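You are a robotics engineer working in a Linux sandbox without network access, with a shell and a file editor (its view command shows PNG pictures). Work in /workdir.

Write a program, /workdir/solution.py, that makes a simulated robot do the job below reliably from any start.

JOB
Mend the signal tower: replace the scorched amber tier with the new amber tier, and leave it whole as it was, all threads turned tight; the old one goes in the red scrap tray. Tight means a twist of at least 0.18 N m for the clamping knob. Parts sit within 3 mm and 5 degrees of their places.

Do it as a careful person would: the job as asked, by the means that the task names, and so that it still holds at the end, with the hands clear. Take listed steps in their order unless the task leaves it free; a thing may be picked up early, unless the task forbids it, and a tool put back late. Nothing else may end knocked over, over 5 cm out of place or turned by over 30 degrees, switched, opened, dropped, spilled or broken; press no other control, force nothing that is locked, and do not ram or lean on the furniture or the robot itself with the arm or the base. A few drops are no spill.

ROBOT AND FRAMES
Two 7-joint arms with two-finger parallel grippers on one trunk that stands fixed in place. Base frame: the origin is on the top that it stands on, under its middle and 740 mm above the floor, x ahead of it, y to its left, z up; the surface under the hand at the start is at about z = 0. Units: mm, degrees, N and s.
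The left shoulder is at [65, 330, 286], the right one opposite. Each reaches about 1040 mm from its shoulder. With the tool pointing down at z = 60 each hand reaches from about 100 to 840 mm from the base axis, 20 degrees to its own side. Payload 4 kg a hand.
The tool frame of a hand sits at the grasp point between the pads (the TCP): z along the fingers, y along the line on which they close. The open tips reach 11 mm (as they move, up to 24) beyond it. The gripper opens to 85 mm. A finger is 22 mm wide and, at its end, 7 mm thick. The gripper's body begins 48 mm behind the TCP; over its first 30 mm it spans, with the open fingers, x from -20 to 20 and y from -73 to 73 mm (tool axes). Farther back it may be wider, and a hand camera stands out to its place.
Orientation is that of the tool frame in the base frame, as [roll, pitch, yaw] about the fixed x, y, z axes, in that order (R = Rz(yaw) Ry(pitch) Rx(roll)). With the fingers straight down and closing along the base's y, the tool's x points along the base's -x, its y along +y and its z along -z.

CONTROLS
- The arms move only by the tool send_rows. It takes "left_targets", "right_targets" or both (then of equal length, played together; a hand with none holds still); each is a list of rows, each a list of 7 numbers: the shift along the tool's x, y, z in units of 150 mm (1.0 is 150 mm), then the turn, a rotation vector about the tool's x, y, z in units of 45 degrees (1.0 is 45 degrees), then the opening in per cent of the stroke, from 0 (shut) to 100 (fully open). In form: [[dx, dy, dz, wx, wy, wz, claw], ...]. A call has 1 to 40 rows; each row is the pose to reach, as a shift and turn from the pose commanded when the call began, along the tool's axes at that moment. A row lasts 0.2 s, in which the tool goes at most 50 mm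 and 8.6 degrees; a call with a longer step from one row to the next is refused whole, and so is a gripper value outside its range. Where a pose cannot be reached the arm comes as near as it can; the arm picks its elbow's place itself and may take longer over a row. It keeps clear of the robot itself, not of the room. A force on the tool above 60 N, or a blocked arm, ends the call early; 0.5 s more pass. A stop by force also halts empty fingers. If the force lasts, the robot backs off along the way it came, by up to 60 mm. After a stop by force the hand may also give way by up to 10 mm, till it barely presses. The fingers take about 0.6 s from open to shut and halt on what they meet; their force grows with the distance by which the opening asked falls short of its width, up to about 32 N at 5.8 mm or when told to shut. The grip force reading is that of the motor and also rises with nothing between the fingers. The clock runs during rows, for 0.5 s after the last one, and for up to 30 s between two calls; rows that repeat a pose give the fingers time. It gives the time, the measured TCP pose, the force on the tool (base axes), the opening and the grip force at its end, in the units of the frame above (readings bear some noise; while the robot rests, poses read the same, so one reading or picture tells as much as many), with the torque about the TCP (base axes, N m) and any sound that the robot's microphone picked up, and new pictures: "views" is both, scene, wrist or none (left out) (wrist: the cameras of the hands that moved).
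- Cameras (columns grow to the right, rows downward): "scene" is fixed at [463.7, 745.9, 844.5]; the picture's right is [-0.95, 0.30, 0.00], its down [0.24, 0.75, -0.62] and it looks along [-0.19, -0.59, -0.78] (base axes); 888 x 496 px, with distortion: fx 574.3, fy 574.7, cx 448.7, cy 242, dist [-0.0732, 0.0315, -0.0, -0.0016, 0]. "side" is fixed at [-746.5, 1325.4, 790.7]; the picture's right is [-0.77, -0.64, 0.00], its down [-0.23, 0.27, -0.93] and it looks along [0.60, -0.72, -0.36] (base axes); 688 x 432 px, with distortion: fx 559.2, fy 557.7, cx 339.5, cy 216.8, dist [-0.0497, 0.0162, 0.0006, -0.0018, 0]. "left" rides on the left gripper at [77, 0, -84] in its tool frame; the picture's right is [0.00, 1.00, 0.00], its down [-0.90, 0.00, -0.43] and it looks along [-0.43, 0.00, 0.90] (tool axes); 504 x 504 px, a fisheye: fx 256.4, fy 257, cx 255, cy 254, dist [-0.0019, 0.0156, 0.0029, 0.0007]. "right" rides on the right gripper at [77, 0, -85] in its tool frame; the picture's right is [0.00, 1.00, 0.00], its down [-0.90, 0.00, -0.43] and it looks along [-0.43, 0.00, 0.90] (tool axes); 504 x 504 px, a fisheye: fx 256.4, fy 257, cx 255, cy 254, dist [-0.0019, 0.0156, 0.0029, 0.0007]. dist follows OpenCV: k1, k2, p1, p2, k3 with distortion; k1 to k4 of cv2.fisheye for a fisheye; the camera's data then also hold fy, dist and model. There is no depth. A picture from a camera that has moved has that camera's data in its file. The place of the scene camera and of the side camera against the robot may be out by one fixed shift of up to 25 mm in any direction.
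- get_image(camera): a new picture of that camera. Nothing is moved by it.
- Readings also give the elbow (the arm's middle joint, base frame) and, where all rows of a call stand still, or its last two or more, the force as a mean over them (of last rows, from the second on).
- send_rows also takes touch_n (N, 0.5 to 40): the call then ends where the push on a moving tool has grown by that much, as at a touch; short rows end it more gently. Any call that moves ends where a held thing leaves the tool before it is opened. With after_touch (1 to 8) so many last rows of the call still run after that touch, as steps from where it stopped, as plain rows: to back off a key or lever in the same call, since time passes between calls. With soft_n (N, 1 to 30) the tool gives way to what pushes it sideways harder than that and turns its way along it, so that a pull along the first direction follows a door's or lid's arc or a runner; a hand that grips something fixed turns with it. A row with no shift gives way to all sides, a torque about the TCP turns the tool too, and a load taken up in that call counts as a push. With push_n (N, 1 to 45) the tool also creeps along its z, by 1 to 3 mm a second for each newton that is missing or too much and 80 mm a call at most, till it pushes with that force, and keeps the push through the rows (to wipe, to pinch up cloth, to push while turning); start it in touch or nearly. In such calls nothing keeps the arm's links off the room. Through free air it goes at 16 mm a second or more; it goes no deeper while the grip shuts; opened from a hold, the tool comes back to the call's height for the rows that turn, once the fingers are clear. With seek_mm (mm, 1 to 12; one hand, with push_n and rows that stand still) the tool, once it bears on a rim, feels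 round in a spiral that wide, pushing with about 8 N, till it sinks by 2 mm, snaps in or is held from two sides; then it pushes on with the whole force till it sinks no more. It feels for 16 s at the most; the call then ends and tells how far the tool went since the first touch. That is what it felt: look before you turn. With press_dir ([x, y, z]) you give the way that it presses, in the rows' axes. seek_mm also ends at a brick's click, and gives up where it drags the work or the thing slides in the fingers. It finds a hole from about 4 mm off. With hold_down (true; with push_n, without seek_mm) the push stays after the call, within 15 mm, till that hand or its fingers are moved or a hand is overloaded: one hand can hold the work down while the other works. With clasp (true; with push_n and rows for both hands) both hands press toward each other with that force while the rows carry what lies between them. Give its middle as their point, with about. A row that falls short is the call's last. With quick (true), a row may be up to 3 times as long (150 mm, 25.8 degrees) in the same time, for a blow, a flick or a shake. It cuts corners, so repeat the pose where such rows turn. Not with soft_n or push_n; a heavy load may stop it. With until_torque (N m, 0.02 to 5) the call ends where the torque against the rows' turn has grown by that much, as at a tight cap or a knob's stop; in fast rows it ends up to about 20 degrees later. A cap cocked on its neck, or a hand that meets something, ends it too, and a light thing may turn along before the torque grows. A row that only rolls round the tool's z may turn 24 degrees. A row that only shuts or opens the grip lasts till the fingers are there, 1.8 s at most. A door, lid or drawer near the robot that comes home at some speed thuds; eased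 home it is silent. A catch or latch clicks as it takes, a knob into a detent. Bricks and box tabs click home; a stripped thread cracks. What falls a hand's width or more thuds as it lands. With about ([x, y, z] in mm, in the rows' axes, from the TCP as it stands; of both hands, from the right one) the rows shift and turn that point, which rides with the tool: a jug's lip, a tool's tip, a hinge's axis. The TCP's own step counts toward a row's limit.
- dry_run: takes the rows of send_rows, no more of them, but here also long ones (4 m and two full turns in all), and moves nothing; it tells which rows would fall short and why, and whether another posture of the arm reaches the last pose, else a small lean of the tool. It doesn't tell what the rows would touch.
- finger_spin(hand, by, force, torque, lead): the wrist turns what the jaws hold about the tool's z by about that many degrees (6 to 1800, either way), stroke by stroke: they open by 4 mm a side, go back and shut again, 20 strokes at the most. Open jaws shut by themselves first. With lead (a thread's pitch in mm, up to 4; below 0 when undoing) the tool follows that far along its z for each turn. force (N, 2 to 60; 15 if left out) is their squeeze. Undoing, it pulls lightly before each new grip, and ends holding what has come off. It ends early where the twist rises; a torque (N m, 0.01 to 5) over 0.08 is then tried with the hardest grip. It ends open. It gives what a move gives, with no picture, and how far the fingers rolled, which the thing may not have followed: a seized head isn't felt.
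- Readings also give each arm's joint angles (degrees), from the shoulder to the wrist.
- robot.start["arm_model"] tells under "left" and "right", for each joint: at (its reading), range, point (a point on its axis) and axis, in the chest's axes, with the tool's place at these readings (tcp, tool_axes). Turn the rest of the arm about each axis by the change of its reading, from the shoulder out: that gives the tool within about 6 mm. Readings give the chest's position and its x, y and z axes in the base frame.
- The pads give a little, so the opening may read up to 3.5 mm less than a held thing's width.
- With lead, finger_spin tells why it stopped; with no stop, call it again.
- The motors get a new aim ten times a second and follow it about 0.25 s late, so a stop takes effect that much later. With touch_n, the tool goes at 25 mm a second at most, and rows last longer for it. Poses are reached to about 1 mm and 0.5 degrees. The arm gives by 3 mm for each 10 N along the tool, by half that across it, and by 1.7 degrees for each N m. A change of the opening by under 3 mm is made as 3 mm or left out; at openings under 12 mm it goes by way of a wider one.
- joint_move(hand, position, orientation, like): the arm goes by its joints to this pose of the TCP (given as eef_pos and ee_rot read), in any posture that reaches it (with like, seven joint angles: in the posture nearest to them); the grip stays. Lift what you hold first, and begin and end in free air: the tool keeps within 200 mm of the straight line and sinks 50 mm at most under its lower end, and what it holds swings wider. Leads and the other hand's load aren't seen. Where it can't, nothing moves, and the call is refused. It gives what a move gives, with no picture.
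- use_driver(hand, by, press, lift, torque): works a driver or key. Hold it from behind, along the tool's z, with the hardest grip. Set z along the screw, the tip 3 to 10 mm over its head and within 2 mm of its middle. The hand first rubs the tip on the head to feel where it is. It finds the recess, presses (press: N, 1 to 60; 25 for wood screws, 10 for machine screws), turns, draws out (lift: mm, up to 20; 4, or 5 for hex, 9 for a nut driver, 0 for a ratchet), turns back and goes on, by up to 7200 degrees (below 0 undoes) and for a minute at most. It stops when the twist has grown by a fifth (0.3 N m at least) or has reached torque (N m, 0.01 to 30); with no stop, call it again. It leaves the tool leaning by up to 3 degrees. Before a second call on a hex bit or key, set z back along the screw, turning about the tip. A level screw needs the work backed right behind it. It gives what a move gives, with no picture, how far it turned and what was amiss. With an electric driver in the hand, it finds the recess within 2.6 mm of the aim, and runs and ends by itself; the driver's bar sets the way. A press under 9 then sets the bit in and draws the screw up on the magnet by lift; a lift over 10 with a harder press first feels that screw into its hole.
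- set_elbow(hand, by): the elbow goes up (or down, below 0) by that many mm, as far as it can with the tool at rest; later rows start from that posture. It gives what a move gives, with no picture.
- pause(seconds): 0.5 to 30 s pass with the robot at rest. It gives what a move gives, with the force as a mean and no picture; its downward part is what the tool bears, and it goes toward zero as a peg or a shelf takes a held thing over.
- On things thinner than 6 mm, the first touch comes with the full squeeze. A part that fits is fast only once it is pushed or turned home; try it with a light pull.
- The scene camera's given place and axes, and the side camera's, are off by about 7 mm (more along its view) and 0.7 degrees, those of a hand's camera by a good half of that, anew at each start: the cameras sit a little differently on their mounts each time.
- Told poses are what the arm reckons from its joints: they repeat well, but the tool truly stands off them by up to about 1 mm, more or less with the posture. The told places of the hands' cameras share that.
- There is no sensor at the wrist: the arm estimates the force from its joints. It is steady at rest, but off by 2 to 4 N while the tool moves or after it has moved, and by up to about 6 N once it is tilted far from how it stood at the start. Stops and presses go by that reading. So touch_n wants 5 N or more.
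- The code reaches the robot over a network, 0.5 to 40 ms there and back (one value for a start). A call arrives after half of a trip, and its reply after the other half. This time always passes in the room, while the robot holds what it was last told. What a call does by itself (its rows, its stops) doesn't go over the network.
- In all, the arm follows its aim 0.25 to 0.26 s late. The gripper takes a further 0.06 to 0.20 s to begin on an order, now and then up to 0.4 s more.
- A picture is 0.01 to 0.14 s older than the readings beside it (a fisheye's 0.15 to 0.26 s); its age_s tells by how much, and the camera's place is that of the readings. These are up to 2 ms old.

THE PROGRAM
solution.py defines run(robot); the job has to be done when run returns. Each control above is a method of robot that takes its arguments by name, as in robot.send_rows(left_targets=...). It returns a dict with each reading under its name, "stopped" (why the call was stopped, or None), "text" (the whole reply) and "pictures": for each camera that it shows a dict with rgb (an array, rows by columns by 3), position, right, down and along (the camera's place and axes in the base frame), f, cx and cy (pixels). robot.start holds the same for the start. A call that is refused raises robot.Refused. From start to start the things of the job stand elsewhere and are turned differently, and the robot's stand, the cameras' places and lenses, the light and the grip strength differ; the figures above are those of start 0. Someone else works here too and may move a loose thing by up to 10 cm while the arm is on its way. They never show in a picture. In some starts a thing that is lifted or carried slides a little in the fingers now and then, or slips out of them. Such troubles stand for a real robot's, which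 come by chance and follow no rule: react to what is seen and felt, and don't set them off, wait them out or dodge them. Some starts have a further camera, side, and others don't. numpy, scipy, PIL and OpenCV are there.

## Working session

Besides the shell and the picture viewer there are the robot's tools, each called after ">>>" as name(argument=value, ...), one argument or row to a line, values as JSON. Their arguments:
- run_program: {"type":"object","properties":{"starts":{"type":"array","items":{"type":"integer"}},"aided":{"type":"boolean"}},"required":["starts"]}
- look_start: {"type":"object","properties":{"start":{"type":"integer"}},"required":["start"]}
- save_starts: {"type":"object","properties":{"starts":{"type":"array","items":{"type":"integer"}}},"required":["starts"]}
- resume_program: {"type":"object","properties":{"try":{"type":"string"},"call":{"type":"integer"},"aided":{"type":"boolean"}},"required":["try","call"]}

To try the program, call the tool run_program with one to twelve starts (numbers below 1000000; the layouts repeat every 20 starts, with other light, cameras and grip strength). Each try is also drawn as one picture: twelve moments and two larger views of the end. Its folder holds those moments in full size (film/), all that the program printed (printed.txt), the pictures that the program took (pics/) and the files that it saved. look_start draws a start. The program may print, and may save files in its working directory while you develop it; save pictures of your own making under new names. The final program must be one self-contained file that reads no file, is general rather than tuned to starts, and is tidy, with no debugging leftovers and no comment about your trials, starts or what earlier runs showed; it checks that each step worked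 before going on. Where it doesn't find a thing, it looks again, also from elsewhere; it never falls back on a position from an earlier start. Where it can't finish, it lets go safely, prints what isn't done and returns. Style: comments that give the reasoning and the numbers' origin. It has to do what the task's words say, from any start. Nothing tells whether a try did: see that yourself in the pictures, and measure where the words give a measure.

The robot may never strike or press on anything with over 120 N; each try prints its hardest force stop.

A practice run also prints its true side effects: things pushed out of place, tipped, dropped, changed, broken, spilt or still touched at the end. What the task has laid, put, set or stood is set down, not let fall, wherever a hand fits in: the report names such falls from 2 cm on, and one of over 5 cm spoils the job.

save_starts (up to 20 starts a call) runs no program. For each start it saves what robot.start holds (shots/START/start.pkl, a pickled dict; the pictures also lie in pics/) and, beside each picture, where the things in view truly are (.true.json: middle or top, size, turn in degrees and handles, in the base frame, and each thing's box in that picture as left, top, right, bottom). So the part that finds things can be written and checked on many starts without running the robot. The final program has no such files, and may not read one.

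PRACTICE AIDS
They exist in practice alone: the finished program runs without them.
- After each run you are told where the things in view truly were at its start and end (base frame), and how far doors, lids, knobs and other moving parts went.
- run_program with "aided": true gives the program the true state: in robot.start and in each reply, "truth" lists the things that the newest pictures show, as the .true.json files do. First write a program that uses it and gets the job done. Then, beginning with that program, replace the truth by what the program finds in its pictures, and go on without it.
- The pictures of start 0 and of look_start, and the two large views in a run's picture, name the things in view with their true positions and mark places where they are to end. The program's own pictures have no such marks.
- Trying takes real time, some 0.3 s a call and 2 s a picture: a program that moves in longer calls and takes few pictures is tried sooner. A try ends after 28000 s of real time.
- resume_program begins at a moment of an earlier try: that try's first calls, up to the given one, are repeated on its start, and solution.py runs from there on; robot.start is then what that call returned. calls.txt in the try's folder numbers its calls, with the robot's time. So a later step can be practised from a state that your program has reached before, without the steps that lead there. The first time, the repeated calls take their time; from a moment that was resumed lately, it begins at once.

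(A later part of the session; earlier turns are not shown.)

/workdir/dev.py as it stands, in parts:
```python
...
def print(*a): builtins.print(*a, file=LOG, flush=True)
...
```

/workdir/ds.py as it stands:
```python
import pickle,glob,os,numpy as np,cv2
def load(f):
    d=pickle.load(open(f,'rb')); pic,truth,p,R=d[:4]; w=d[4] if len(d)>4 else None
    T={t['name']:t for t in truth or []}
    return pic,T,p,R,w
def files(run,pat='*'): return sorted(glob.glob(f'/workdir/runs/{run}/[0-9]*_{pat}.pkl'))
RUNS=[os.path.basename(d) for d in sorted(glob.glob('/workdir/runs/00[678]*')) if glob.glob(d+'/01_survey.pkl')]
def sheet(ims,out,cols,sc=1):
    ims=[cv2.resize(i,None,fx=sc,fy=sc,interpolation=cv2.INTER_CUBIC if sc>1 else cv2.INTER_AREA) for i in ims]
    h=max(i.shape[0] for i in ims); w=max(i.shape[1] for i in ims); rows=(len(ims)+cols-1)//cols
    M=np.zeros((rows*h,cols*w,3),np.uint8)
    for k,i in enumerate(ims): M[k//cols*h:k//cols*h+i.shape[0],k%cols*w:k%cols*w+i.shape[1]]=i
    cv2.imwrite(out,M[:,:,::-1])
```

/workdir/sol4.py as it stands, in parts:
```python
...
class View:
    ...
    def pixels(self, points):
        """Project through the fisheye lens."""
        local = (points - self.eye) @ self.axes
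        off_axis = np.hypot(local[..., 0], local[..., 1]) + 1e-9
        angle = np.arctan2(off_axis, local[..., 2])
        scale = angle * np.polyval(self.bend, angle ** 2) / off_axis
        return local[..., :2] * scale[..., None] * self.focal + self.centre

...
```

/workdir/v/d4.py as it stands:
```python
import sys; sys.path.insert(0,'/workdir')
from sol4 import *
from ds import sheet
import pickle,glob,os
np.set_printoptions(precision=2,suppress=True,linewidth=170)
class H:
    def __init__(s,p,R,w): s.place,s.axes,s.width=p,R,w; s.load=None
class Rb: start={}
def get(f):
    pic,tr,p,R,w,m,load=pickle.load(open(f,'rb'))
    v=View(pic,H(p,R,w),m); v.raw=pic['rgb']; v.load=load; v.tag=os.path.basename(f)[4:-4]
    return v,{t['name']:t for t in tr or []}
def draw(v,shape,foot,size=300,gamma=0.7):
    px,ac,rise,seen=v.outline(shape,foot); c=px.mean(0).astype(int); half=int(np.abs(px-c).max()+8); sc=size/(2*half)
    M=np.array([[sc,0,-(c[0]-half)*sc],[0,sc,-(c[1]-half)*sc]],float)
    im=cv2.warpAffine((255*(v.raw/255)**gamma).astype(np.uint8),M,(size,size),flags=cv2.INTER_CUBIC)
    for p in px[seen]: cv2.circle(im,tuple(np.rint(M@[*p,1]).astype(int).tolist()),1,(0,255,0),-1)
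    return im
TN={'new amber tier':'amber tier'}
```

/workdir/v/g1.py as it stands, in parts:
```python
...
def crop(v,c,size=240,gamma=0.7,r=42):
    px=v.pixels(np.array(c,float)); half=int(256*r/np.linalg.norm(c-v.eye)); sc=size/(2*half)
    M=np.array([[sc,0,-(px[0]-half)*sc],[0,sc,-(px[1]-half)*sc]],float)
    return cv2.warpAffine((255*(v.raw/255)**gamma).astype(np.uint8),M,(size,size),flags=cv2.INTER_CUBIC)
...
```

>>> run_program(
  starts=[60200,60201,60202,60203,60204,60205,60206,60207,60208,60209,60210,60211],
  aided=true,
)

```text
start 60200: the program ran to its end; ended at 740 s after 227 calls; force stops 0; side effects: none; picture: runs/039_start60200/film.png
truly, at the start (base frame, mm): green tier middle [365.0, 230.0, 54.0], turned -90.0 degrees; amber tier middle [216.0, 42.0, 18.0], turned 136.0 degrees; red tier middle [365.0, 230.0, 126.0], turned -90.0 degrees; buzzer middle [365.0, 230.0, 152.0], turned -90.0 degrees; clamping knob middle [365.0, 230.0, 172.0], turned -90.0 degrees; scorched amber tier middle [365.0, 230.0, 90.0], turned -90.0 degrees; red scrap tray top [365.0, 420.0, 4.0], turned -90.0 degrees; tower leaflet middle [588.0, 188.0, 133.0], turned -80.0 degrees
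truly, at the end (base frame, mm): green tier middle [365.0, 230.0, 54.0], turned -90.0 degrees; amber tier middle [365.0, -41.0, 32.0], turned -150.0 degrees; red tier middle [381.0, 15.0, 18.0], turned -90.0 degrees; buzzer middle [316.0, 97.0, 8.0], turned -70.0 degrees; clamping knob middle [415.0, 95.0, 13.0], turned 0.0 degrees; scorched amber tier middle [366.0, 420.0, 22.0], turned -60.0 degrees; red scrap tray top [365.0, 420.0, 4.0], turned -90.0 degrees; red plug middle [308.0, -155.0, 6.0], turned 180.0 degrees; black plug middle [346.0, -225.0, 6.0], turned 180.0 degrees; tower leaflet middle [588.0, 188.0, 133.0], turned -80.0 degrees; blue plug middle [232.0, -115.0, 6.0], turned 180.0 degrees; yellow plug middle [270.0, -240.0, 6.0], turned 180.0 degrees
INJECT at [364.8 -60.3  45. ] -90 -35
INJECT drop new amber tier [364.3 -61.1  44.9]
new amber tier: it is not between the fingers
new amber tier: it is no longer where it was
new amber tier: it is no longer where it was
Stopped: the new amber tier was not found standing anywhere. Not done: put the new amber tier on; put the red tier back; put the buzzer back; screw th

start 60201: the program ran to its end; ended at 949 s after 406 calls; force stops 0; side effects: none; picture: runs/039_start60201/film.png
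truly, at the start (base frame, mm): green tier middle [365.0, 230.0, 54.0], turned -90.0 degrees; amber tier middle [258.0, 122.0, 18.0], turned 45.0 degrees; red tier middle [365.0, 230.0, 126.0], turned -90.0 degrees; buzzer middle [365.0, 230.0, 152.0], turned -90.0 degrees; clamping knob middle [365.0, 230.0, 172.0], turned -90.0 degrees; scorched amber tier middle [365.0, 230.0, 90.0], turned -90.0 degrees; red scrap tray top [365.0, 420.0, 4.0], turned -90.0 degrees; red plug middle [308.0, -155.0, 6.0], turned 180.0 degrees; blue plug middle [232.0, -115.0, 6.0], turned 180.0 degrees; scrap tray middle [365.0, 420.0, 15.0], turned -90.0 degrees; tower leaflet middle [613.0, 257.0, 133.0], turned -82.0 degrees; black plug middle [346.0, -225.0, 6.0], turned 180.0 degrees
truly, at the end (base frame, mm): green tier middle [365.0, 230.0, 54.0], turned -90.0 degrees; amber tier middle [366.0, 230.0, 90.0], turned 45.0 degrees; red tier middle [365.0, 229.0, 126.0], turned -89.0 degrees; buzzer middle [365.0, 230.0, 152.0], turned -90.0 degrees; clamping knob middle [365.0, 230.0, 172.0], turned -2.0 degrees; scorched amber tier middle [365.0, 421.0, 22.0], turned -59.0 degrees; red scrap tray top [365.0, 420.0, 4.0], turned -90.0 degrees; tower leaflet middle [613.0, 257.0, 133.0], turned -82.0 degrees; scrap tray middle [365.0, 420.0, 15.0], turned -90.0 degrees
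INJECT at [415.  95.  70.] -90 45
INJECT drop clamping knob [414.4  95.   69. ]
clamping knob: it is not between the fingers
The knob resists with 0.79 N m.
The tower is mended, and the scorched tier is in the tray.

start 60202: the program ran to its end; ended at 899 s after 362 calls; force stops 0; side effects: none; picture: runs/039_start60202/film.png
truly, at the start (base frame, mm): green tier middle [365.0, 180.0, 54.0], turned -90.0 degrees; amber tier middle [253.0, 61.0, 18.0], turned 160.0 degrees; red tier middle [365.0, 180.0, 126.0], turned -90.0 degrees; buzzer middle [365.0, 180.0, 152.0], turned -90.0 degrees; clamping knob middle [365.0, 180.0, 172.0], turned -90.0 degrees; scorched amber tier middle [365.0, 180.0, 90.0], turned -90.0 degrees; red scrap tray top [365.0, 370.0, 4.0], turned -90.0 degrees; tower leaflet middle [617.0, 283.0, 133.0], turned -101.0 degrees; blue plug middle [232.0, -165.0, 6.0], turned 179.0 degrees; red plug middle [308.0, -205.0, 6.0], turned 179.0 degrees; scrap tray middle [365.0, 370.0, 15.0], turned -90.0 degrees
truly, at the end (base frame, mm): green tier middle [365.0, 180.0, 54.0], turned -90.0 degrees; amber tier middle [365.0, 180.0, 90.0], turned 161.0 degrees; red tier middle [365.0, 180.0, 126.0], turned -16.0 degrees; buzzer middle [365.0, 179.0, 152.0], turned -90.0 degrees; clamping knob middle [365.0, 180.0, 172.0], turned 161.0 degrees; scorched amber tier middle [365.0, 370.0, 22.0], turned -60.0 degrees; red scrap tray top [365.0, 370.0, 4.0], turned -90.0 degrees; tower leaflet middle [617.0, 283.0, 133.0], turned -101.0 degrees; scrap tray middle [365.0, 370.0, 15.0], turned -90.0 degrees
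INJECT at [325.1  80.2  45. ] -120 75
INJECT drop red tier [325.   81.4  45.2]
red tier: it is not between the fingers
red tier: it has moved
The knob resists with 0.46 N m.
The tower is mended, and the scorched tier is in the tray.

start 60203: the program ran to its end; ended at 851 s after 358 calls; force stops 0; side effects: none; picture: runs/039_start60203/film.png
truly, at the start (base frame, mm): green tier middle [365.0, 280.0, 54.0], turned -90.0 degrees; amber tier middle [410.0, 139.0, 18.0], turned -81.0 degrees; red tier middle [365.0, 280.0, 126.0], turned -90.0 degrees; buzzer middle [365.0, 280.0, 152.0], turned -90.0 degrees; clamping knob middle [365.0, 280.0, 172.0], turned -90.0 degrees; scorched amber tier middle [365.0, 280.0, 90.0], turned -90.0 degrees; red scrap tray top [365.0, 470.0, 4.0], turned -90.0 degrees; red plug middle [308.0, -105.0, 6.0], turned 179.0 degrees; blue plug middle [232.0, -65.0, 6.0], turned 179.0 degrees; black plug middle [346.0, -175.0, 6.0], turned 179.0 degrees
truly, at the end (base frame, mm): green tier middle [365.0, 280.0, 54.0], turned -90.0 degrees; amber tier middle [365.0, 281.0, 90.0], turned -81.0 degrees; red tier middle [365.0, 280.0, 126.0], turned -90.0 degrees; buzzer middle [365.0, 279.0, 152.0], turned -80.0 degrees; clamping knob middle [365.0, 280.0, 172.0], turned 6.0 degrees; scorched amber tier middle [365.0, 471.0, 22.0], turned -59.0 degrees; red scrap tray top [365.0, 470.0, 4.0], turned -90.0 degrees; scrap tray middle [365.0, 470.0, 15.0], turned -90.0 degrees; tower leaflet middle [667.0, 308.0, 133.0], turned -92.0 degrees
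INJECT drop clamping knob [414.4 145.1 119.6]
clamping knob: it is not between the fingers
The knob resists with 0.50 N m.
The tower is mended, and the scorched tier is in the tray.

start 60204: the program ran to its end; ended at 868 s after 355 calls; force stops 0; side effects: none; picture: runs/039_start60204/film.png
truly, at the start (base frame, mm): green tier middle [365.0, 180.0, 54.0], turned -90.0 degrees; amber tier middle [296.0, 18.0, 18.0], turned -119.0 degrees; red tier middle [365.0, 180.0, 126.0], turned -90.0 degrees; buzzer middle [365.0, 180.0, 152.0], turned -90.0 degrees; clamping knob middle [365.0, 180.0, 172.0], turned -90.0 degrees; scorched amber tier middle [365.0, 180.0, 90.0], turned -90.0 degrees; red scrap tray top [365.0, 370.0, 4.0], turned -90.0 degrees; tower leaflet middle [571.0, 283.0, 133.0], turned -90.0 degrees; scrap tray middle [365.0, 370.0, 15.0], turned -90.0 degrees; red tape gun middle [304.0, 704.0, 29.0], turned 10.0 degrees; red plug middle [308.0, -205.0, 6.0], turned 179.0 degrees
truly, at the end (base frame, mm): green tier middle [366.0, 180.0, 54.0], turned -90.0 degrees; amber tier middle [366.0, 180.0, 90.0], turned -119.0 degrees; red tier middle [364.0, 180.0, 126.0], turned -91.0 degrees; buzzer middle [365.0, 179.0, 152.0], turned -91.0 degrees; clamping knob middle [365.0, 180.0, 172.0], turned -34.0 degrees; scorched amber tier middle [365.0, 370.0, 22.0], turned -136.0 degrees; red scrap tray top [365.0, 370.0, 4.0], turned -90.0 degrees; tower leaflet middle [571.0, 283.0, 133.0], turned -90.0 degrees; scrap tray middle [365.0, 370.0, 15.0], turned -90.0 degrees
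INJECT at [395.7 -79.6  45. ] -190 -35
INJECT drop scorched amber tier [395.5 -79.9  44. ]
scorched amber tier: it is not between the fingers
scorched amber tier: the arm fell short
The knob resists with 0.45 N m.
The tower is mended, and the scorched tier is in the tray.

start 60205: the program ran to its end; ended at 778 s after 308 calls; force stops 0; side effects: st burnt was dropped, not set down; picture: runs/039_start60205/film.png
truly, at the start (base frame, mm): green tier middle [365.0, 180.0, 54.0], turned -90.0 degrees; amber tier middle [248.0, 31.0, 18.0], turned -2.0 degrees; red tier middle [365.0, 180.0, 126.0], turned -90.0 degrees; buzzer middle [365.0, 180.0, 152.0], turned -90.0 degrees; clamping knob middle [365.0, 180.0, 172.0], turned -90.0 degrees; scorched amber tier middle [365.0, 180.0, 90.0], turned -90.0 degrees; red scrap tray top [365.0, 370.0, 4.0], turned -90.0 degrees; tower leaflet middle [611.0, 142.0, 133.0], turned -91.0 degrees; scrap tray middle [365.0, 370.0, 15.0], turned -90.0 degrees; red tape gun middle [304.0, 704.0, 29.0], turned 10.0 degrees
truly, at the end (base frame, mm): green tier middle [364.0, 180.0, 54.0], turned -90.0 degrees; amber tier middle [364.0, 180.0, 90.0], turned -2.0 degrees; red tier middle [364.0, 180.0, 126.0], turned -90.0 degrees; buzzer middle [365.0, 180.0, 152.0], turned -90.0 degrees; clamping knob middle [365.0, 180.0, 172.0], turned -14.0 degrees; scorched amber tier middle [365.0, 371.0, 22.0], turned -79.0 degrees; red scrap tray top [365.0, 370.0, 4.0], turned -90.0 degrees; tower leaflet middle [611.0, 142.0, 133.0], turned -91.0 degrees; scrap tray middle [365.0, 370.0, 15.0], turned -90.0 degrees
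INJECT drop scorched amber tier [364.6 369.8 150.6]
scorched amber tier: it is not between the fingers
The knob resists with 0.58 N m.
The tower is mended, and the scorched tier is in the tray.

start 60206: the program ran to its end; ended at 801 s after 313 calls; force stops 0; side effects: none; picture: runs/039_start60206/film.png
truly, at the start (base frame, mm): green tier middle [365.0, 180.0, 54.0], turned -90.0 degrees; amber tier middle [447.0, 211.0, 18.0], turned -139.0 degrees; red tier middle [365.0, 180.0, 126.0], turned -90.0 degrees; buzzer middle [365.0, 180.0, 152.0], turned -90.0 degrees; clamping knob middle [365.0, 180.0, 172.0], turned -90.0 degrees; scorched amber tier middle [365.0, 180.0, 90.0], turned -90.0 degrees; red scrap tray top [365.0, 370.0, 4.0], turned -90.0 degrees; scrap tray middle [365.0, 370.0, 15.0], turned -90.0 degrees
truly, at the end (base frame, mm): green tier middle [365.0, 180.0, 54.0], turned -90.0 degrees; amber tier middle [365.0, 179.0, 90.0], turned 50.0 degrees; red tier middle [365.0, 180.0, 126.0], turned -89.0 degrees; buzzer middle [365.0, 180.0, 152.0], turned -90.0 degrees; clamping knob middle [365.0, 180.0, 172.0], turned -22.0 degrees; scorched amber tier middle [366.0, 370.0, 22.0], turned -40.0 degrees; red scrap tray top [365.0, 370.0, 4.0], turned -90.0 degrees; tower leaflet middle [623.0, 192.0, 133.0], turned -87.0 degrees; scrap tray middle [365.0, 370.0, 15.0], turned -90.0 degrees
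INJECT drop scorched amber tier [348.9 394.6 119.5]
scorched amber tier: it is not between the fingers
new amber tier: the arm fell short
The knob resists with 0.34 N m.
The tower is mended, and the scorched tier is in the tray.

start 60207: the program ran to its end; ended at 897 s after 380 calls; force stops 0; side effects: none; picture: runs/039_start60207/film.png
truly, at the start (base frame, mm): green tier middle [365.0, 180.0, 54.0], turned -90.0 degrees; amber tier middle [328.0, 88.0, 18.0], turned -167.0 degrees; red tier middle [365.0, 180.0, 126.0], turned -90.0 degrees; buzzer middle [365.0, 180.0, 152.0], turned -90.0 degrees; clamping knob middle [365.0, 180.0, 172.0], turned -90.0 degrees; scorched amber tier middle [365.0, 180.0, 90.0], turned -90.0 degrees; red scrap tray top [365.0, 370.0, 4.0], turned -90.0 degrees; scrap tray middle [365.0, 370.0, 15.0], turned -90.0 degrees; red tape gun middle [304.0, 704.0, 29.0], turned 10.0 degrees; tower leaflet middle [652.0, 232.0, 133.0], turned -98.0 degrees
truly, at the end (base frame, mm): green tier middle [364.0, 180.0, 54.0], turned -90.0 degrees; amber tier middle [365.0, 181.0, 90.0], turned -147.0 degrees; red tier middle [365.0, 180.0, 126.0], turned -90.0 degrees; buzzer middle [365.0, 180.0, 152.0], turned -90.0 degrees; clamping knob middle [365.0, 180.0, 172.0], turned -60.0 degrees; scorched amber tier middle [365.0, 369.0, 22.0], turned -60.0 degrees; red scrap tray top [365.0, 370.0, 4.0], turned -90.0 degrees; scrap tray middle [365.0, 370.0, 15.0], turned -90.0 degrees; tower leaflet middle [652.0, 232.0, 133.0], turned -98.0 degrees
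INJECT at [414.6  80.5  45. ] -100 75
INJECT drop clamping knob [414.3  79.4  44.6]
clamping knob: it is not between the fingers
The knob resists with 0.47 N m.
The tower is mended, and the scorched tier is in the tray.

start 60208: the program ran to its end; ended at 898 s after 347 calls; force stops 0; side effects: none; picture: runs/039_start60208/film.png
truly, at the start (base frame, mm): green tier middle [365.0, 280.0, 54.0], turned -90.0 degrees; amber tier middle [386.0, 124.0, 18.0], turned 69.0 degrees; red tier middle [365.0, 280.0, 126.0], turned -90.0 degrees; buzzer middle [365.0, 280.0, 152.0], turned -90.0 degrees; clamping knob middle [365.0, 280.0, 172.0], turned -90.0 degrees; scorched amber tier middle [365.0, 280.0, 90.0], turned -90.0 degrees; red scrap tray top [365.0, 470.0, 4.0], turned -90.0 degrees; red plug middle [308.0, -105.0, 6.0], turned 180.0 degrees; blue plug middle [232.0, -65.0, 6.0], turned 180.0 degrees; tower leaflet middle [603.0, 192.0, 133.0], turned -102.0 degrees; black plug middle [346.0, -175.0, 6.0], turned 180.0 degrees; yellow plug middle [270.0, -190.0, 6.0], turned 180.0 degrees; scrap tray middle [365.0, 470.0, 15.0], turned -90.0 degrees
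truly, at the end (base frame, mm): green tier middle [366.0, 280.0, 54.0], turned -90.0 degrees; amber tier middle [366.0, 280.0, 90.0], turned 78.0 degrees; red tier middle [365.0, 280.0, 126.0], turned -90.0 degrees; buzzer middle [366.0, 280.0, 152.0], turned -90.0 degrees; clamping knob middle [365.0, 280.0, 172.0], turned 160.0 degrees; scorched amber tier middle [363.0, 471.0, 22.0], turned -96.0 degrees; red scrap tray top [365.0, 470.0, 4.0], turned -90.0 degrees; tower leaflet middle [603.0, 192.0, 133.0], turned -102.0 degrees; scrap tray middle [365.0, 470.0, 15.0], turned -90.0 degrees
INJECT drop scorched amber tier [375.4 450.6 110. ]
scorched amber tier: it is not between the fingers
scorched amber tier: it has moved
The knob resists with 0.34 N m.
The tower is mended, and the scorched tier is in the tray.

start 60209: the program ran to its end; ended at 943 s after 434 calls; force stops 0; side effects: none; picture: runs/039_start60209/film.png
truly, at the start (base frame, mm): green tier middle [365.0, 180.0, 54.0], turned -90.0 degrees; amber tier middle [365.0, -19.0, 18.0], turned -144.0 degrees; red tier middle [365.0, 180.0, 126.0], turned -90.0 degrees; buzzer middle [365.0, 180.0, 152.0], turned -90.0 degrees; clamping knob middle [365.0, 180.0, 172.0], turned -90.0 degrees; scorched amber tier middle [365.0, 180.0, 90.0], turned -90.0 degrees; red scrap tray top [365.0, 370.0, 4.0], turned -90.0 degrees; tower leaflet middle [602.0, 189.0, 133.0], turned -90.0 degrees; scrap tray middle [365.0, 370.0, 15.0], turned -90.0 degrees; red tape gun middle [304.0, 704.0, 29.0], turned 10.0 degrees
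truly, at the end (base frame, mm): green tier middle [365.0, 180.0, 54.0], turned -90.0 degrees; amber tier middle [365.0, 181.0, 90.0], turned -144.0 degrees; red tier middle [364.0, 180.0, 126.0], turned -98.0 degrees; buzzer middle [366.0, 180.0, 152.0], turned -53.0 degrees; clamping knob middle [365.0, 180.0, 172.0], turned -30.0 degrees; scorched amber tier middle [365.0, 369.0, 22.0], turned -67.0 degrees; red scrap tray top [365.0, 370.0, 4.0], turned -90.0 degrees; tower leaflet middle [611.0, 189.0, 133.0], turned -91.0 degrees; scrap tray middle [365.0, 370.0, 15.0], turned -90.0 degrees
INJECT drop buzzer [364.6 152.9 224.8]
buzzer: it is not between the fingers
buzzer: it has moved
buzzer: it has moved
red tier: it is no longer where it was
buzzer: it is not between the fingers
The knob resists with 0.35 N m.
The tower is mended, and the scorched tier is in the tray.

start 60210: the program ran to its end; ended at 839 s after 345 calls; force stops 0; side effects: none; picture: runs/039_start60210/film.png
truly, at the start (base frame, mm): green tier middle [365.0, 180.0, 54.0], turned -90.0 degrees; amber tier middle [210.0, 34.0, 18.0], turned -38.0 degrees; red tier middle [365.0, 180.0, 126.0], turned -90.0 degrees; buzzer middle [365.0, 180.0, 152.0], turned -90.0 degrees; clamping knob middle [365.0, 180.0, 172.0], turned -90.0 degrees; scorched amber tier middle [365.0, 180.0, 90.0], turned -90.0 degrees; red scrap tray top [365.0, 370.0, 4.0], turned -90.0 degrees; tower leaflet middle [549.0, 58.0, 133.0], turned -89.0 degrees; red tape gun middle [304.0, 704.0, 29.0], turned 10.0 degrees; blue plug middle [232.0, -165.0, 6.0], turned 180.0 degrees; red plug middle [308.0, -205.0, 6.0], turned 180.0 degrees; scrap tray middle [365.0, 370.0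, 15.0], turned -90.0 degrees; black plug middle [346.0, -275.0, 6.0], turned 180.0 degrees
truly, at the end (base frame, mm): green tier middle [365.0, 180.0, 54.0], turned -90.0 degrees; amber tier middle [365.0, 180.0, 90.0], turned -38.0 degrees; red tier middle [366.0, 180.0, 126.0], turned -15.0 degrees; buzzer middle [365.0, 180.0, 152.0], turned -95.0 degrees; clamping knob middle [365.0, 180.0, 172.0], turned -18.0 degrees; scorched amber tier middle [365.0, 371.0, 22.0], turned -110.0 degrees; red scrap tray top [365.0, 370.0, 4.0], turned -90.0 degrees; tower leaflet middle [549.0, 58.0, 133.0], turned -89.0 degrees; scrap tray middle [365.0, 370.0, 15.0], turned -90.0 degrees
INJECT at [255.3 119.5  45. ] -70 75
INJECT drop red tier [255.2 118.7  43.8]
red tier: it is not between the fingers
clamping knob: it is no longer where it was
The knob resists with 0.36 N m.
The tower is mended, and the scorched tier is in the tray.

start 60211: the program ran to its end; ended at 858 s after 350 calls; force stops 0; side effects: none; picture: runs/039_start60211/film.png
truly, at the start (base frame, mm): green tier middle [365.0, 180.0, 54.0], turned -90.0 degrees; amber tier middle [404.0, 18.0, 18.0], turned 50.0 degrees; red tier middle [365.0, 180.0, 126.0], turned -90.0 degrees; buzzer middle [365.0, 180.0, 152.0], turned -90.0 degrees; clamping knob middle [365.0, 180.0, 172.0], turned -90.0 degrees; scorched amber tier middle [365.0, 180.0, 90.0], turned -90.0 degrees; red scrap tray top [365.0, 370.0, 4.0], turned -90.0 degrees; scrap tray middle [365.0, 370.0, 15.0], turned -90.0 degrees; tower leaflet middle [611.0, 220.0, 133.0], turned -81.0 degrees; red tape gun middle [304.0, 704.0, 29.0], turned 10.0 degrees; red plug middle [308.0, -205.0, 6.0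], turned 180.0 degrees
truly, at the end (base frame, mm): green tier middle [365.0, 180.0, 54.0], turned -90.0 degrees; amber tier middle [365.0, 180.0, 90.0], turned -126.0 degrees; red tier middle [365.0, 180.0, 126.0], turned -91.0 degrees; buzzer middle [365.0, 179.0, 152.0], turned -101.0 degrees; clamping knob middle [365.0, 180.0, 172.0], turned -18.0 degrees; scorched amber tier middle [366.0, 370.0, 22.0], turned -60.0 degrees; red scrap tray top [365.0, 370.0, 4.0], turned -90.0 degrees; tower leaflet middle [612.0, 220.0, 133.0], turned -81.0 degrees; scrap tray middle [365.0, 370.0, 15.0], turned -90.0 degrees
new amber tier: it is not between the fingers
new amber tier: it is not between the fingers
INJECT drop red tier [365.2 179.4 203.6]
red tier: it is not between the fingers
clamping knob: it is no longer where it was
The knob resists with 0.50 N m.
The tower is mended, and the scorched tier is in the tray.
```

```bash
cd /workdir; f() { sed 's/np.float64//g; s/array//g' | cut -c1-150; }; echo == 60200; grep -A40 "INJECT drop" runs/039_start60200/log.txt | f | head -32; echo == 60205; grep -A18 "INJECT drop" runs/039_start60205/log.txt | f
```

```text
== 60200
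INJECT drop new amber tier [364.3 -61.1  44.9]
   LOST new amber tier from [363.8 -61.2 105.1] at [363.9, -61.1, 104.8] 0.0 [-0.7, -0.4, -0.2] ipper_width: 85.1 right_grip_force: 0.2 right_joint an
new amber tier: it is not between the fingers
   plan new am [364.8 -60.3   0. ] [([364.8, -60.3,  25. ]), -90, 42]
   dropped? [428s #32] new am 130 [362.9 -56.4   0. ] err [ -2.1 -15.4 -14. ] TILT 134 0 0 -60.0
[428s #32] found new amber tier [362.9 -56.4   0. ] err [ -2.1 -15.4 -14. ] TILT 134 (0, 0)
   plan new am [362.9 -56.4   0. ] [([362.9, -56.4,  25. ]), -90, 42]
   dropped? [444s #33] new am 18 None err None TILT 134 true [365. -41.  14.] 0 0 -60.0
new amber tier: it is no longer where it was
   plan new am [362.9 -56.4   0. ] [([362.9, -56.4,  25. ]), -90, 42]
   dropped? [456s #34] new am 130 [363.2 -55.3   0. ] err [ -1.8 -14.3 -14. ] TILT 134 0 0 -60.0
[456s #34] found new amber tier [363.2 -55.3   0. ] err [ -1.8 -14.3 -14. ] TILT 134 (0, 0)
   plan new am [363.2 -55.3   0. ] [([363.2, -55.3,  25. ]), -90, 42]
   dropped? [471s #35] new am 18 None err None TILT 134 true [365. -41.  14.] 0 0 -60.0
new amber tier: it is no longer where it was
   plan new am [363.2 -55.3   0. ] [([363.2, -55.3,  25. ]), -90, 42]
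   dropped? [482s #36] new am 130 None err None TILT 134 true [365. -41.  14.] 0 0 -60.0
   dropped? [498s #37] new am 450 None err None TILT 134 true [365. -41.  14.] 0 0 -60.0
   dropped? [534s #38] new am 450 None err None TILT 134 true [365. -41.  14.] 0 0 -60.0
   dropped? [570s #39] new am 450 None err None TILT 134 true [365. -41.  14.] 0 0 -60.0
   dropped? [602s #40] new am 450 None err None TILT 134 true [365. -41.  14.] 0 0 -60.0
   dropped? [636s #41] new am 450 None err None TILT 134 true [365. -41.  14.] 0 0 -60.0
   dropped? [671s #42] new am 450 None err None TILT 134 true [365. -41.  14.] 0 0 -60.0
   dropped? [706s #43] new am 450 None err None TILT 134 true [365. -41.  14.] 0 0 -60.0
   dropped? [740s #44] new am 450 None err None TILT 134 true [365. -41.  14.] 0 0 -60.0
Stopped: the new amber tier was not found standing anywhere. Not done: put the new amber tier on; put the red tier back; put the buzzer back; screw th
cpu 452.434929512
== 60205
INJECT drop scorched amber tier [364.6 369.8 150.6]
   LOST scorched amber tier from [364.1 369.5 210.8] at [364.6, 369.2, 210.9] 0.0 [-1.3, -1.3, 0.6] pper_width: 85.3 right_grip_force: 0.1 right_joint
scorched amber tier: it is not between the fingers
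   plan scorch [364.  369.9   0. ] [([364. , 369.9,  25. ]), -60, 42]
   dropped? [383s #25] scorch 130 [364. 364.   4.] err [-0. -0.  0.] 0 0 0.0
[383s #25] found scorched amber tier [364. 364.   4.] err [-0. -0.  0.] (0, 0)
   plan scorch [364. 364.   4.] [([364., 364.,  29.]), -70, 42]
   dropped? [402s #26] scorch 18 [364.4 364.2   4. ] err [0.4 0.2 0. ] 0 0 0.0
   dropped? [412s #27] scorch 18 [364.3 364.2   4. ] err [0.3 0.2 0. ] 0 0 0.0
[424s #27] took scorched amber tier 54.8 [41.8, 25.8, 25.6, 108.7, 23.0, 75.5, -137.4]
   stock [365. 370.] []
   plan scorch [365. 370.   4.] [([365., 370.,  29.]), -60, (42.0)]
   stock [365. 370.] []
   hand [431s #29] [365.7 368.4 199.3] err [-0.3  0.4 -0.7] rel [  0.6  -0.2 -25.8] tilt 0.2 lean 42 w 54.8
   hand [435s #30] [364.1 371.2  55.1] err [-0.9  0.2 -0.9] rel [ -0.1   0.2 -25.8] tilt 1.2 lean 42 w 54.8
   go {'step': 5, 'touch_n': 8} to [364.2 371.   19.8] at [364.6 371.9  29. ] F [-0.4, -2.3, 2.4] T [-0.1, -0.27, -0.11] stopped in row 13 (left hand)
   plan scorch [364.5 371.9   4. ] [([364.5, 371.9,  29. ]), -60, 42]
[446s #31] found scorched amber tier [364.9 371.3   4. ] err [-0.1  0.3  0. ] False
   plan new am [246.3  30.    0. ] [([246.3,  30. ,  25. ]), -90, 42]
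```

```bash
cd /workdir; f() { sed 's/np.float64//g; s/array//g' | cut -c1-140; }; echo == 60209; grep -E "INJECT|LOST|dropped\?|swung|^[a-z]|plan buzz|took buzz" runs/039_start60209/log.txt | f | head -48
```

```text
== 60209
[307s #14] took buzzer 56.0 [35.1, 9.8, 10.7, 112.3, -2.0, 58.1, -113.7]
INJECT drop buzzer [364.6 152.9 224.8]
   LOST buzzer from [364.9 153.6 285.3] at [365.1, 153.6, 285.1] 0.0 [0.7, -1.0, 0.5] ipper_width: 85.1 right_grip_force: 0.1 right_joint an
buzzer: it is not between the fingers
   dropped? [316s #15] buzzer 450 [533.7 241.    0. ] err [166.7 165.    0. ] TILT 180 180 0 197.0
   plan buzzer [533.7 241.    0. ] [([528.3, 242.9,  25.5]), -20, -35.0]
   dropped? [327s #16] buzzer 18 [543.7 238.6   0. ] err [176.7 162.6   0. ] TILT 180 0 0 197.0
buzzer: it has moved
   plan buzzer [543.7 238.6   0. ] [([543.7, 238.6,  25. ]), -170, 30.0]
   dropped? [340s #17] buzzer 130 None err None TILT 180 true [367.  76.   0.] 0 0 197.0
   dropped? [346s #18] buzzer 450 [367.8  76.7   0. ] err [0.8 0.7 0. ] TILT 180 0 0 197.0
   plan buzzer [367.8  76.7   0. ] [([367.8,  76.7,  22.5]), -250, 0.0]
   dropped? [356s #19] buzzer 18 [367.1  77.3   0. ] err [0.1 1.3 0. ] TILT 180 180 0 197.0
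buzzer: it has moved
   plan buzzer [367.1  77.3   0. ] [([370. ,  72.4,  25.5]), -240, -35.0]
   dropped? [362s #20] buzzer 130 [367.9  76.6   0. ] err [0.9 0.6 0. ] TILT 180 180 -2 197.0
   plan buzzer [367.9  76.6   0. ] [([370.7,  71.6,  25.5]), -240, -35.0]
   dropped? [368s #21] buzzer 18 [367.5  77.    0. ] err [0.5 1.  0. ] TILT 180 180 0 197.0
[378s #21] took buzzer 54.0 [41.9, 42.3, -7.2, 70.2, 11.4, 102.1, 10.2]
[417s #21] swung buzzer [189.8 -49.6 380.1 -90.2  -0.1]
   plan buzzer [190. -50.   0.] [([190. , -50. ,  22.5]), -90, 0.0]
   dropped? [419s #22] buzzer 130 [192.9 -48.8   0. ] err [-0.1  2.2  0. ] 0 0 -85.0
   plan buzzer [192.9 -48.8   0. ] [([192.9, -48.8,  22.5]), -90, 0.0]
   dropped? [424s #23] buzzer 18 [193.1 -49.8   0. ] err [0.1 1.2 0. ] 0 0 -85.0
   dropped? [428s #24] buzzer 18 [193.4 -50.1   0. ] err [0.4 0.9 0. ] 0 0 -85.0
[435s #24] took buzzer 55.6 [75.7, 17.5, 6.9, 101.6, -2.3, 61.1, -157.7]
   plan buzzer [430.  60.   0.] [([430. ,  60. ,  22.5]), -120, (0.0)]
   plan buzzer [430.   59.9   0. ] [([430. ,  59.9,  22.5]), -120, 0.0]
red tier: it is no longer where it was
   plan buzzer [430.9  61.9   0. ] [([430.9,  61.9,  22.5]), -120, 0.0]
   plan buzzer [430.   60.3   0. ] [([430. ,  60.3,  22.5]), -120, 0.0]
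[620s #55] took buzzer 54.4 [34.1, 24.5, -2.5, 90.8, 0.9, 64.7, -96.6]
   LOST buzzer from [430.4  59.9 225.4] at [373.8, 162.1, 225.6] 0.0 [1.2, 0.1, -0.1]  [80.1, -338.0, 706.2] left joints allow a turn about 
buzzer: it is not between the fingers
   dropped? [625s #56] buzzer 450 [394.1   1.5   0. ] err [0.1 1.5 0. ] TILT 180 180 0 268.0
   plan buzzer [394.1   1.5   0. ] [([399. ,  -1.4,  25.5]), -210, -35.0]
   dropped? [637s #57] buzzer 18 [393.8   1.1   0. ] err [-0.2  1.1  0. ] TILT 180 180 0 268.0
[647s #57] took buzzer 56.0 [37.3, 54.4, -8.9, 46.0, -1.5, 114.2, -15.3]
[677s #57] swung buzzer [370.  -80.2 379.8 -90.1  -0. ]
   plan buzzer [370. -80.   0.] [([370. , -80. ,  22.5]), -90, 0.0]
   dropped? [680s #58] buzzer 130 [362.4 -77.4   0. ] err [0.4 1.6 0. ] 0 0 38.0
   plan buzzer [362.4 -77.4   0. ] [([362.4, -77.4,  22.5]), -90, 0.0]
   dropped? [685s #59] buzzer 18 [362.1 -78.1   0. ] err [0.1 0.9 0. ] 0 0 38.0
   dropped? [689s #60] buzzer 18 [362.1 -78.1   0. ] err [0.1 0.9 0. ] 0 0 38.0
[696s #60] took buzzer 55.6 [54.5, 30.7, 1.8, 80.4, -0.8, 69.0, -142.6]
cpu 51.802245846000005
```

```bash
cd /workdir; f() { sed 's/np.float64//g; s/array//g' | cut -c1-140; }; for s in 60206 60208 60211 60204; do echo == $s; grep -E "INJECT|LOST|dropped\?|swung|^[a-z]|found (scor|new|red)" runs/039_start$s/log.txt | grep -v " 18 \[" | f | sed -n '2,14p'; done; python3 -c "
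from PIL import Image
im=Image.open('runs/039_start60209/map.png').convert('RGB'); print(im.size)
from PIL import ImageDraw
d=ImageDraw.Draw(im)
for x,y in ((533.7,241),(543.7,238.6)):
    r=(160-(x+50)/5)*2; c=(230-(y+350)/5)*2; d.ellipse([c-11,r-11,c+11,r+11],outline='red')
im.resize((924,644)).save('v/x1.png')"
```

```text
== 60206
[355s #22] found red tier [215.4  70.7   0. ] err [-0.6  0.7  0. ] False
[358s #23] found scorched amber tier [364.5 180.1  71.6] err [-0.5  0.1 -0.4] False
INJECT drop scorched amber tier [348.9 394.6 119.5]
   LOST scorched amber tier from [349.6 394.9 180.5] at [349.8, 394.7, 180.5] 0.0 [-3.2, -1.9, -2.6] ripper_width: 85.2 right_grip_force: 0.
scorched amber tier: it is not between the fingers
   dropped? [385s #25] scorch 130 [348.5 394.2   4. ] err [-0.5  0.2  0. ] 0 0 0.0
[385s #25] found scorched amber tier [348.5 394.2   4. ] err [-0.5  0.2  0. ] (0, 0)
[447s #31] found scorched amber tier [365.6 370.    4. ] err [-0.4 -0.   0. ] False
[458s #32] found new amber tier [446.3 211.1   0. ] err [-0.7  0.1  0. ] False
new amber tier: the arm fell short
[507s #38] found new amber tier [365.  179.6  71.6] err [-0.   0.6 -0.4] False
[510s #39] found red tier [215.3  71.2   0. ] err [-0.7  1.2  0. ] False
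[543s #45] found red tier [364.1 180.2 107.5] err [-0.9  0.2 -0.5] False
== 60208
[355s #22] found red tier [324.5  39.6   0. ] err [ 0.5 -1.4  0. ] False
[359s #23] found scorched amber tier [366.5 278.9  71.1] err [ 1.5 -1.1 -0.9] False
INJECT drop scorched amber tier [375.4 450.6 110. ]
   LOST scorched amber tier from [375.9 450.3 170.4] at [376.1, 450.1, 170.3] 0.0 [1.5, -2.0, -2.7] pper_width: 85.1 right_grip_force: 0.0 r
scorched amber tier: it is not between the fingers
   dropped? [385s #25] scorch 130 [374.  476.8   4. ] err [  2.   -1.2 -10. ] TILT 90 90 90 270.0
[385s #25] found scorched amber tier [374.  476.8   4. ] err [  2.   -1.2 -10. ] TILT 90 (90, 90)
scorched amber tier: it has moved
   dropped? [431s #27] scorch 130 [373.1 479.6   4. ] err [  1.1   1.6 -10. ] TILT 90 90 270 270.0
[431s #27] found scorched amber tier [373.1 479.6   4. ] err [  1.1   1.6 -10. ] TILT 90 (90, 270)
[505s #29] swung scorched amber tier [549.9 519.7 379.7 -90.3   0. ]
   dropped? [509s #30] scorch 130 [557.2 523.4   0. ] err [ 2.2 -0.6  0. ] TILT 180 0 0 -55.0
[509s #30] found scorched amber tier [557.2 523.4   0. ] err [ 2.2 -0.6  0. ] TILT 180 (0, 0)
== 60211
[354s #22] found red tier [319.5 -40.1   0. ] err [-0.5 -0.1  0. ] False
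[358s #23] found scorched amber tier [365.5 179.6  71.2] err [ 0.5 -0.4 -0.8] False
[390s #28] found scorched amber tier [365.8 369.3   4. ] err [-0.2 -0.7  0. ] False
[396s #29] found new amber tier [404.1  17.1   0. ] err [ 0.1 -0.9  0. ] False
   LOST new amber tier from [404.6  16.5  37.7] at [403.5, 16.0, 224.9] 0.0 [2.1, 2.3, -2.1] : [76.9, -339.0, 706.0] left joints allow a tur
new amber tier: it is not between the fingers
   dropped? [415s #32] new am 130 [514.3  37.5   0. ] err [ 0.3 -0.5  0. ] TILT 180 0 0 254.0
[415s #32] found new amber tier [514.3  37.5   0. ] err [ 0.3 -0.5  0. ] TILT 180 (0, 0)
   LOST new amber tier from [513.5  38.8  38. ] at [512.1, 39.8, 201.7] 0.0 [-0.3, 2.5, -2.0] : [76.9, -339.0, 706.0] left joints allow a tu
new amber tier: it is not between the fingers
   dropped? [459s #35] new am 130 [504. 103.   0.] err [ 0. -0.  0.] TILT 180 0 0 247.0
[459s #35] found new amber tier [504. 103.   0.] err [ 0. -0.  0.] TILT 180 (0, 0)
[520s #41] found new amber tier [365.4 178.9  71.3] err [ 0.4 -1.1 -0.7] TILT 180 False
== 60204
[354s #22] found red tier [203.3  65.1   0. ] err [-0.7  0.1  0. ] False
[357s #23] found scorched amber tier [365.3 180.3  70.6] err [ 0.3  0.3 -1.4] False
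INJECT at [395.7 -79.6  45. ] -190 -35
INJECT drop scorched amber tier [395.5 -79.9  44. ]
   LOST scorched amber tier from [395.4 -79.6 104.5] at [395.9, -79.3, 104.3] 0.0 [1.1, -3.3, -1.2] per_width: 85.2 right_grip_force: 0.0 ri
scorched amber tier: it is not between the fingers
   dropped? [397s #25] scorch 130 [383.9 -88.4   0. ] err [ -0.1  -0.4 -10. ] TILT 90 90 350 -10.0
[397s #25] found scorched amber tier [383.9 -88.4   0. ] err [ -0.1  -0.4 -10. ] TILT 90 (90, 350)
[454s #26] swung scorched amber tier [369.3 -80.1 379.7 -90.    0.1]
   dropped? [457s #27] scorch 130 [376.6 -75.4   0. ] err [0.6 0.6 0. ] 0 0 -36.0
[457s #27] found scorched amber tier [376.6 -75.4   0. ] err [0.6 0.6 0. ] (0, 0)
scorched amber tier: the arm fell short
[537s #36] found scorched amber tier [364.9 370.1   4. ] err [-0.1  0.1  0. ] False
(462, 322)
```

View /workdir/v/x1.png

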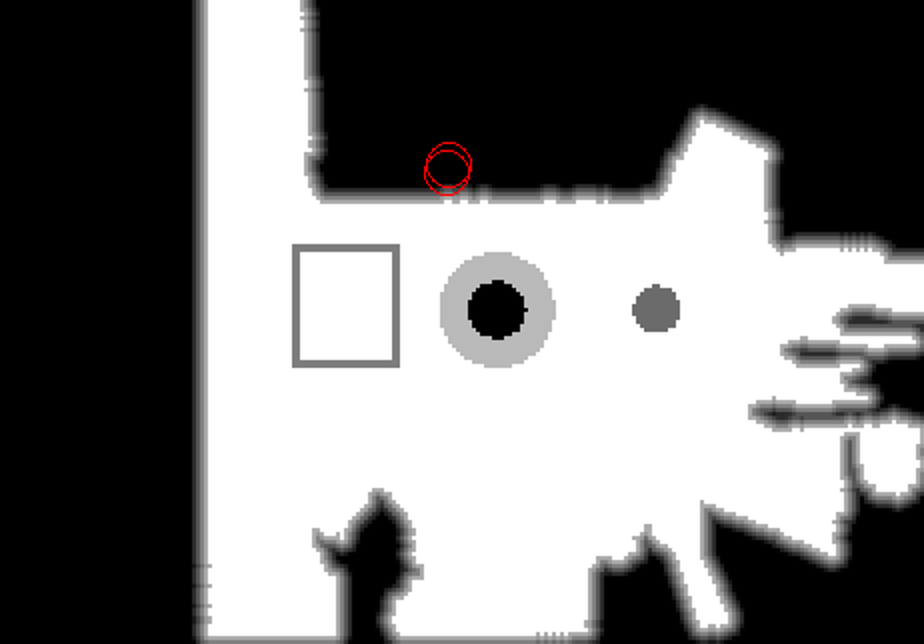

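```bash
cd /workdir/v; cat > g12.py <<'E'
from d4 import *
from PIL import Image
ims=[]
for n in (30,31,36,37):
    f=glob.glob(f'/workdir/runs/039_start60211/{n:03d}_*.pkl')[0]
    v,tr=get(f); t=tr['amber tier']; print(f[-22:],t['tilt'],t['centre'],v.tool)
    c=v.pixels(np.array(t['centre'],float)+[0,0,10]); r=np.linalg.norm(v.pixels(np.array(t['centre'],float)+[34,0,18])-c)+4
    im=Image.fromarray((255*(v.raw/255)**0.6).astype(np.uint8)).crop((int(c[0]-r),int(c[1]-r),int(c[0]+r),int(c[1]+r))).resize((450,450),Image.BICUBIC); ims.append(np.array(im))
Image.fromarray(np.vstack([np.hstack(ims[:2]),np.hstack(ims[2:])])).save('x1.png')
E
python3 g12.py
```

```text
11/030_reach_table.pkl 0 [404.0, 18.0, 18.0] [403.8  17.5  85.3]
11/031_reach_table.pkl 0 [404.0, 18.0, 18.0] [404.7  17.3  24.9]
11/036_reach_table.pkl 180 [504.0, 103.0, 18.0] [503.8 102.1  84.7]
11/037_reach_table.pkl 180 [504.0, 103.0, 18.0] [504.1 102.8  25.1]
```

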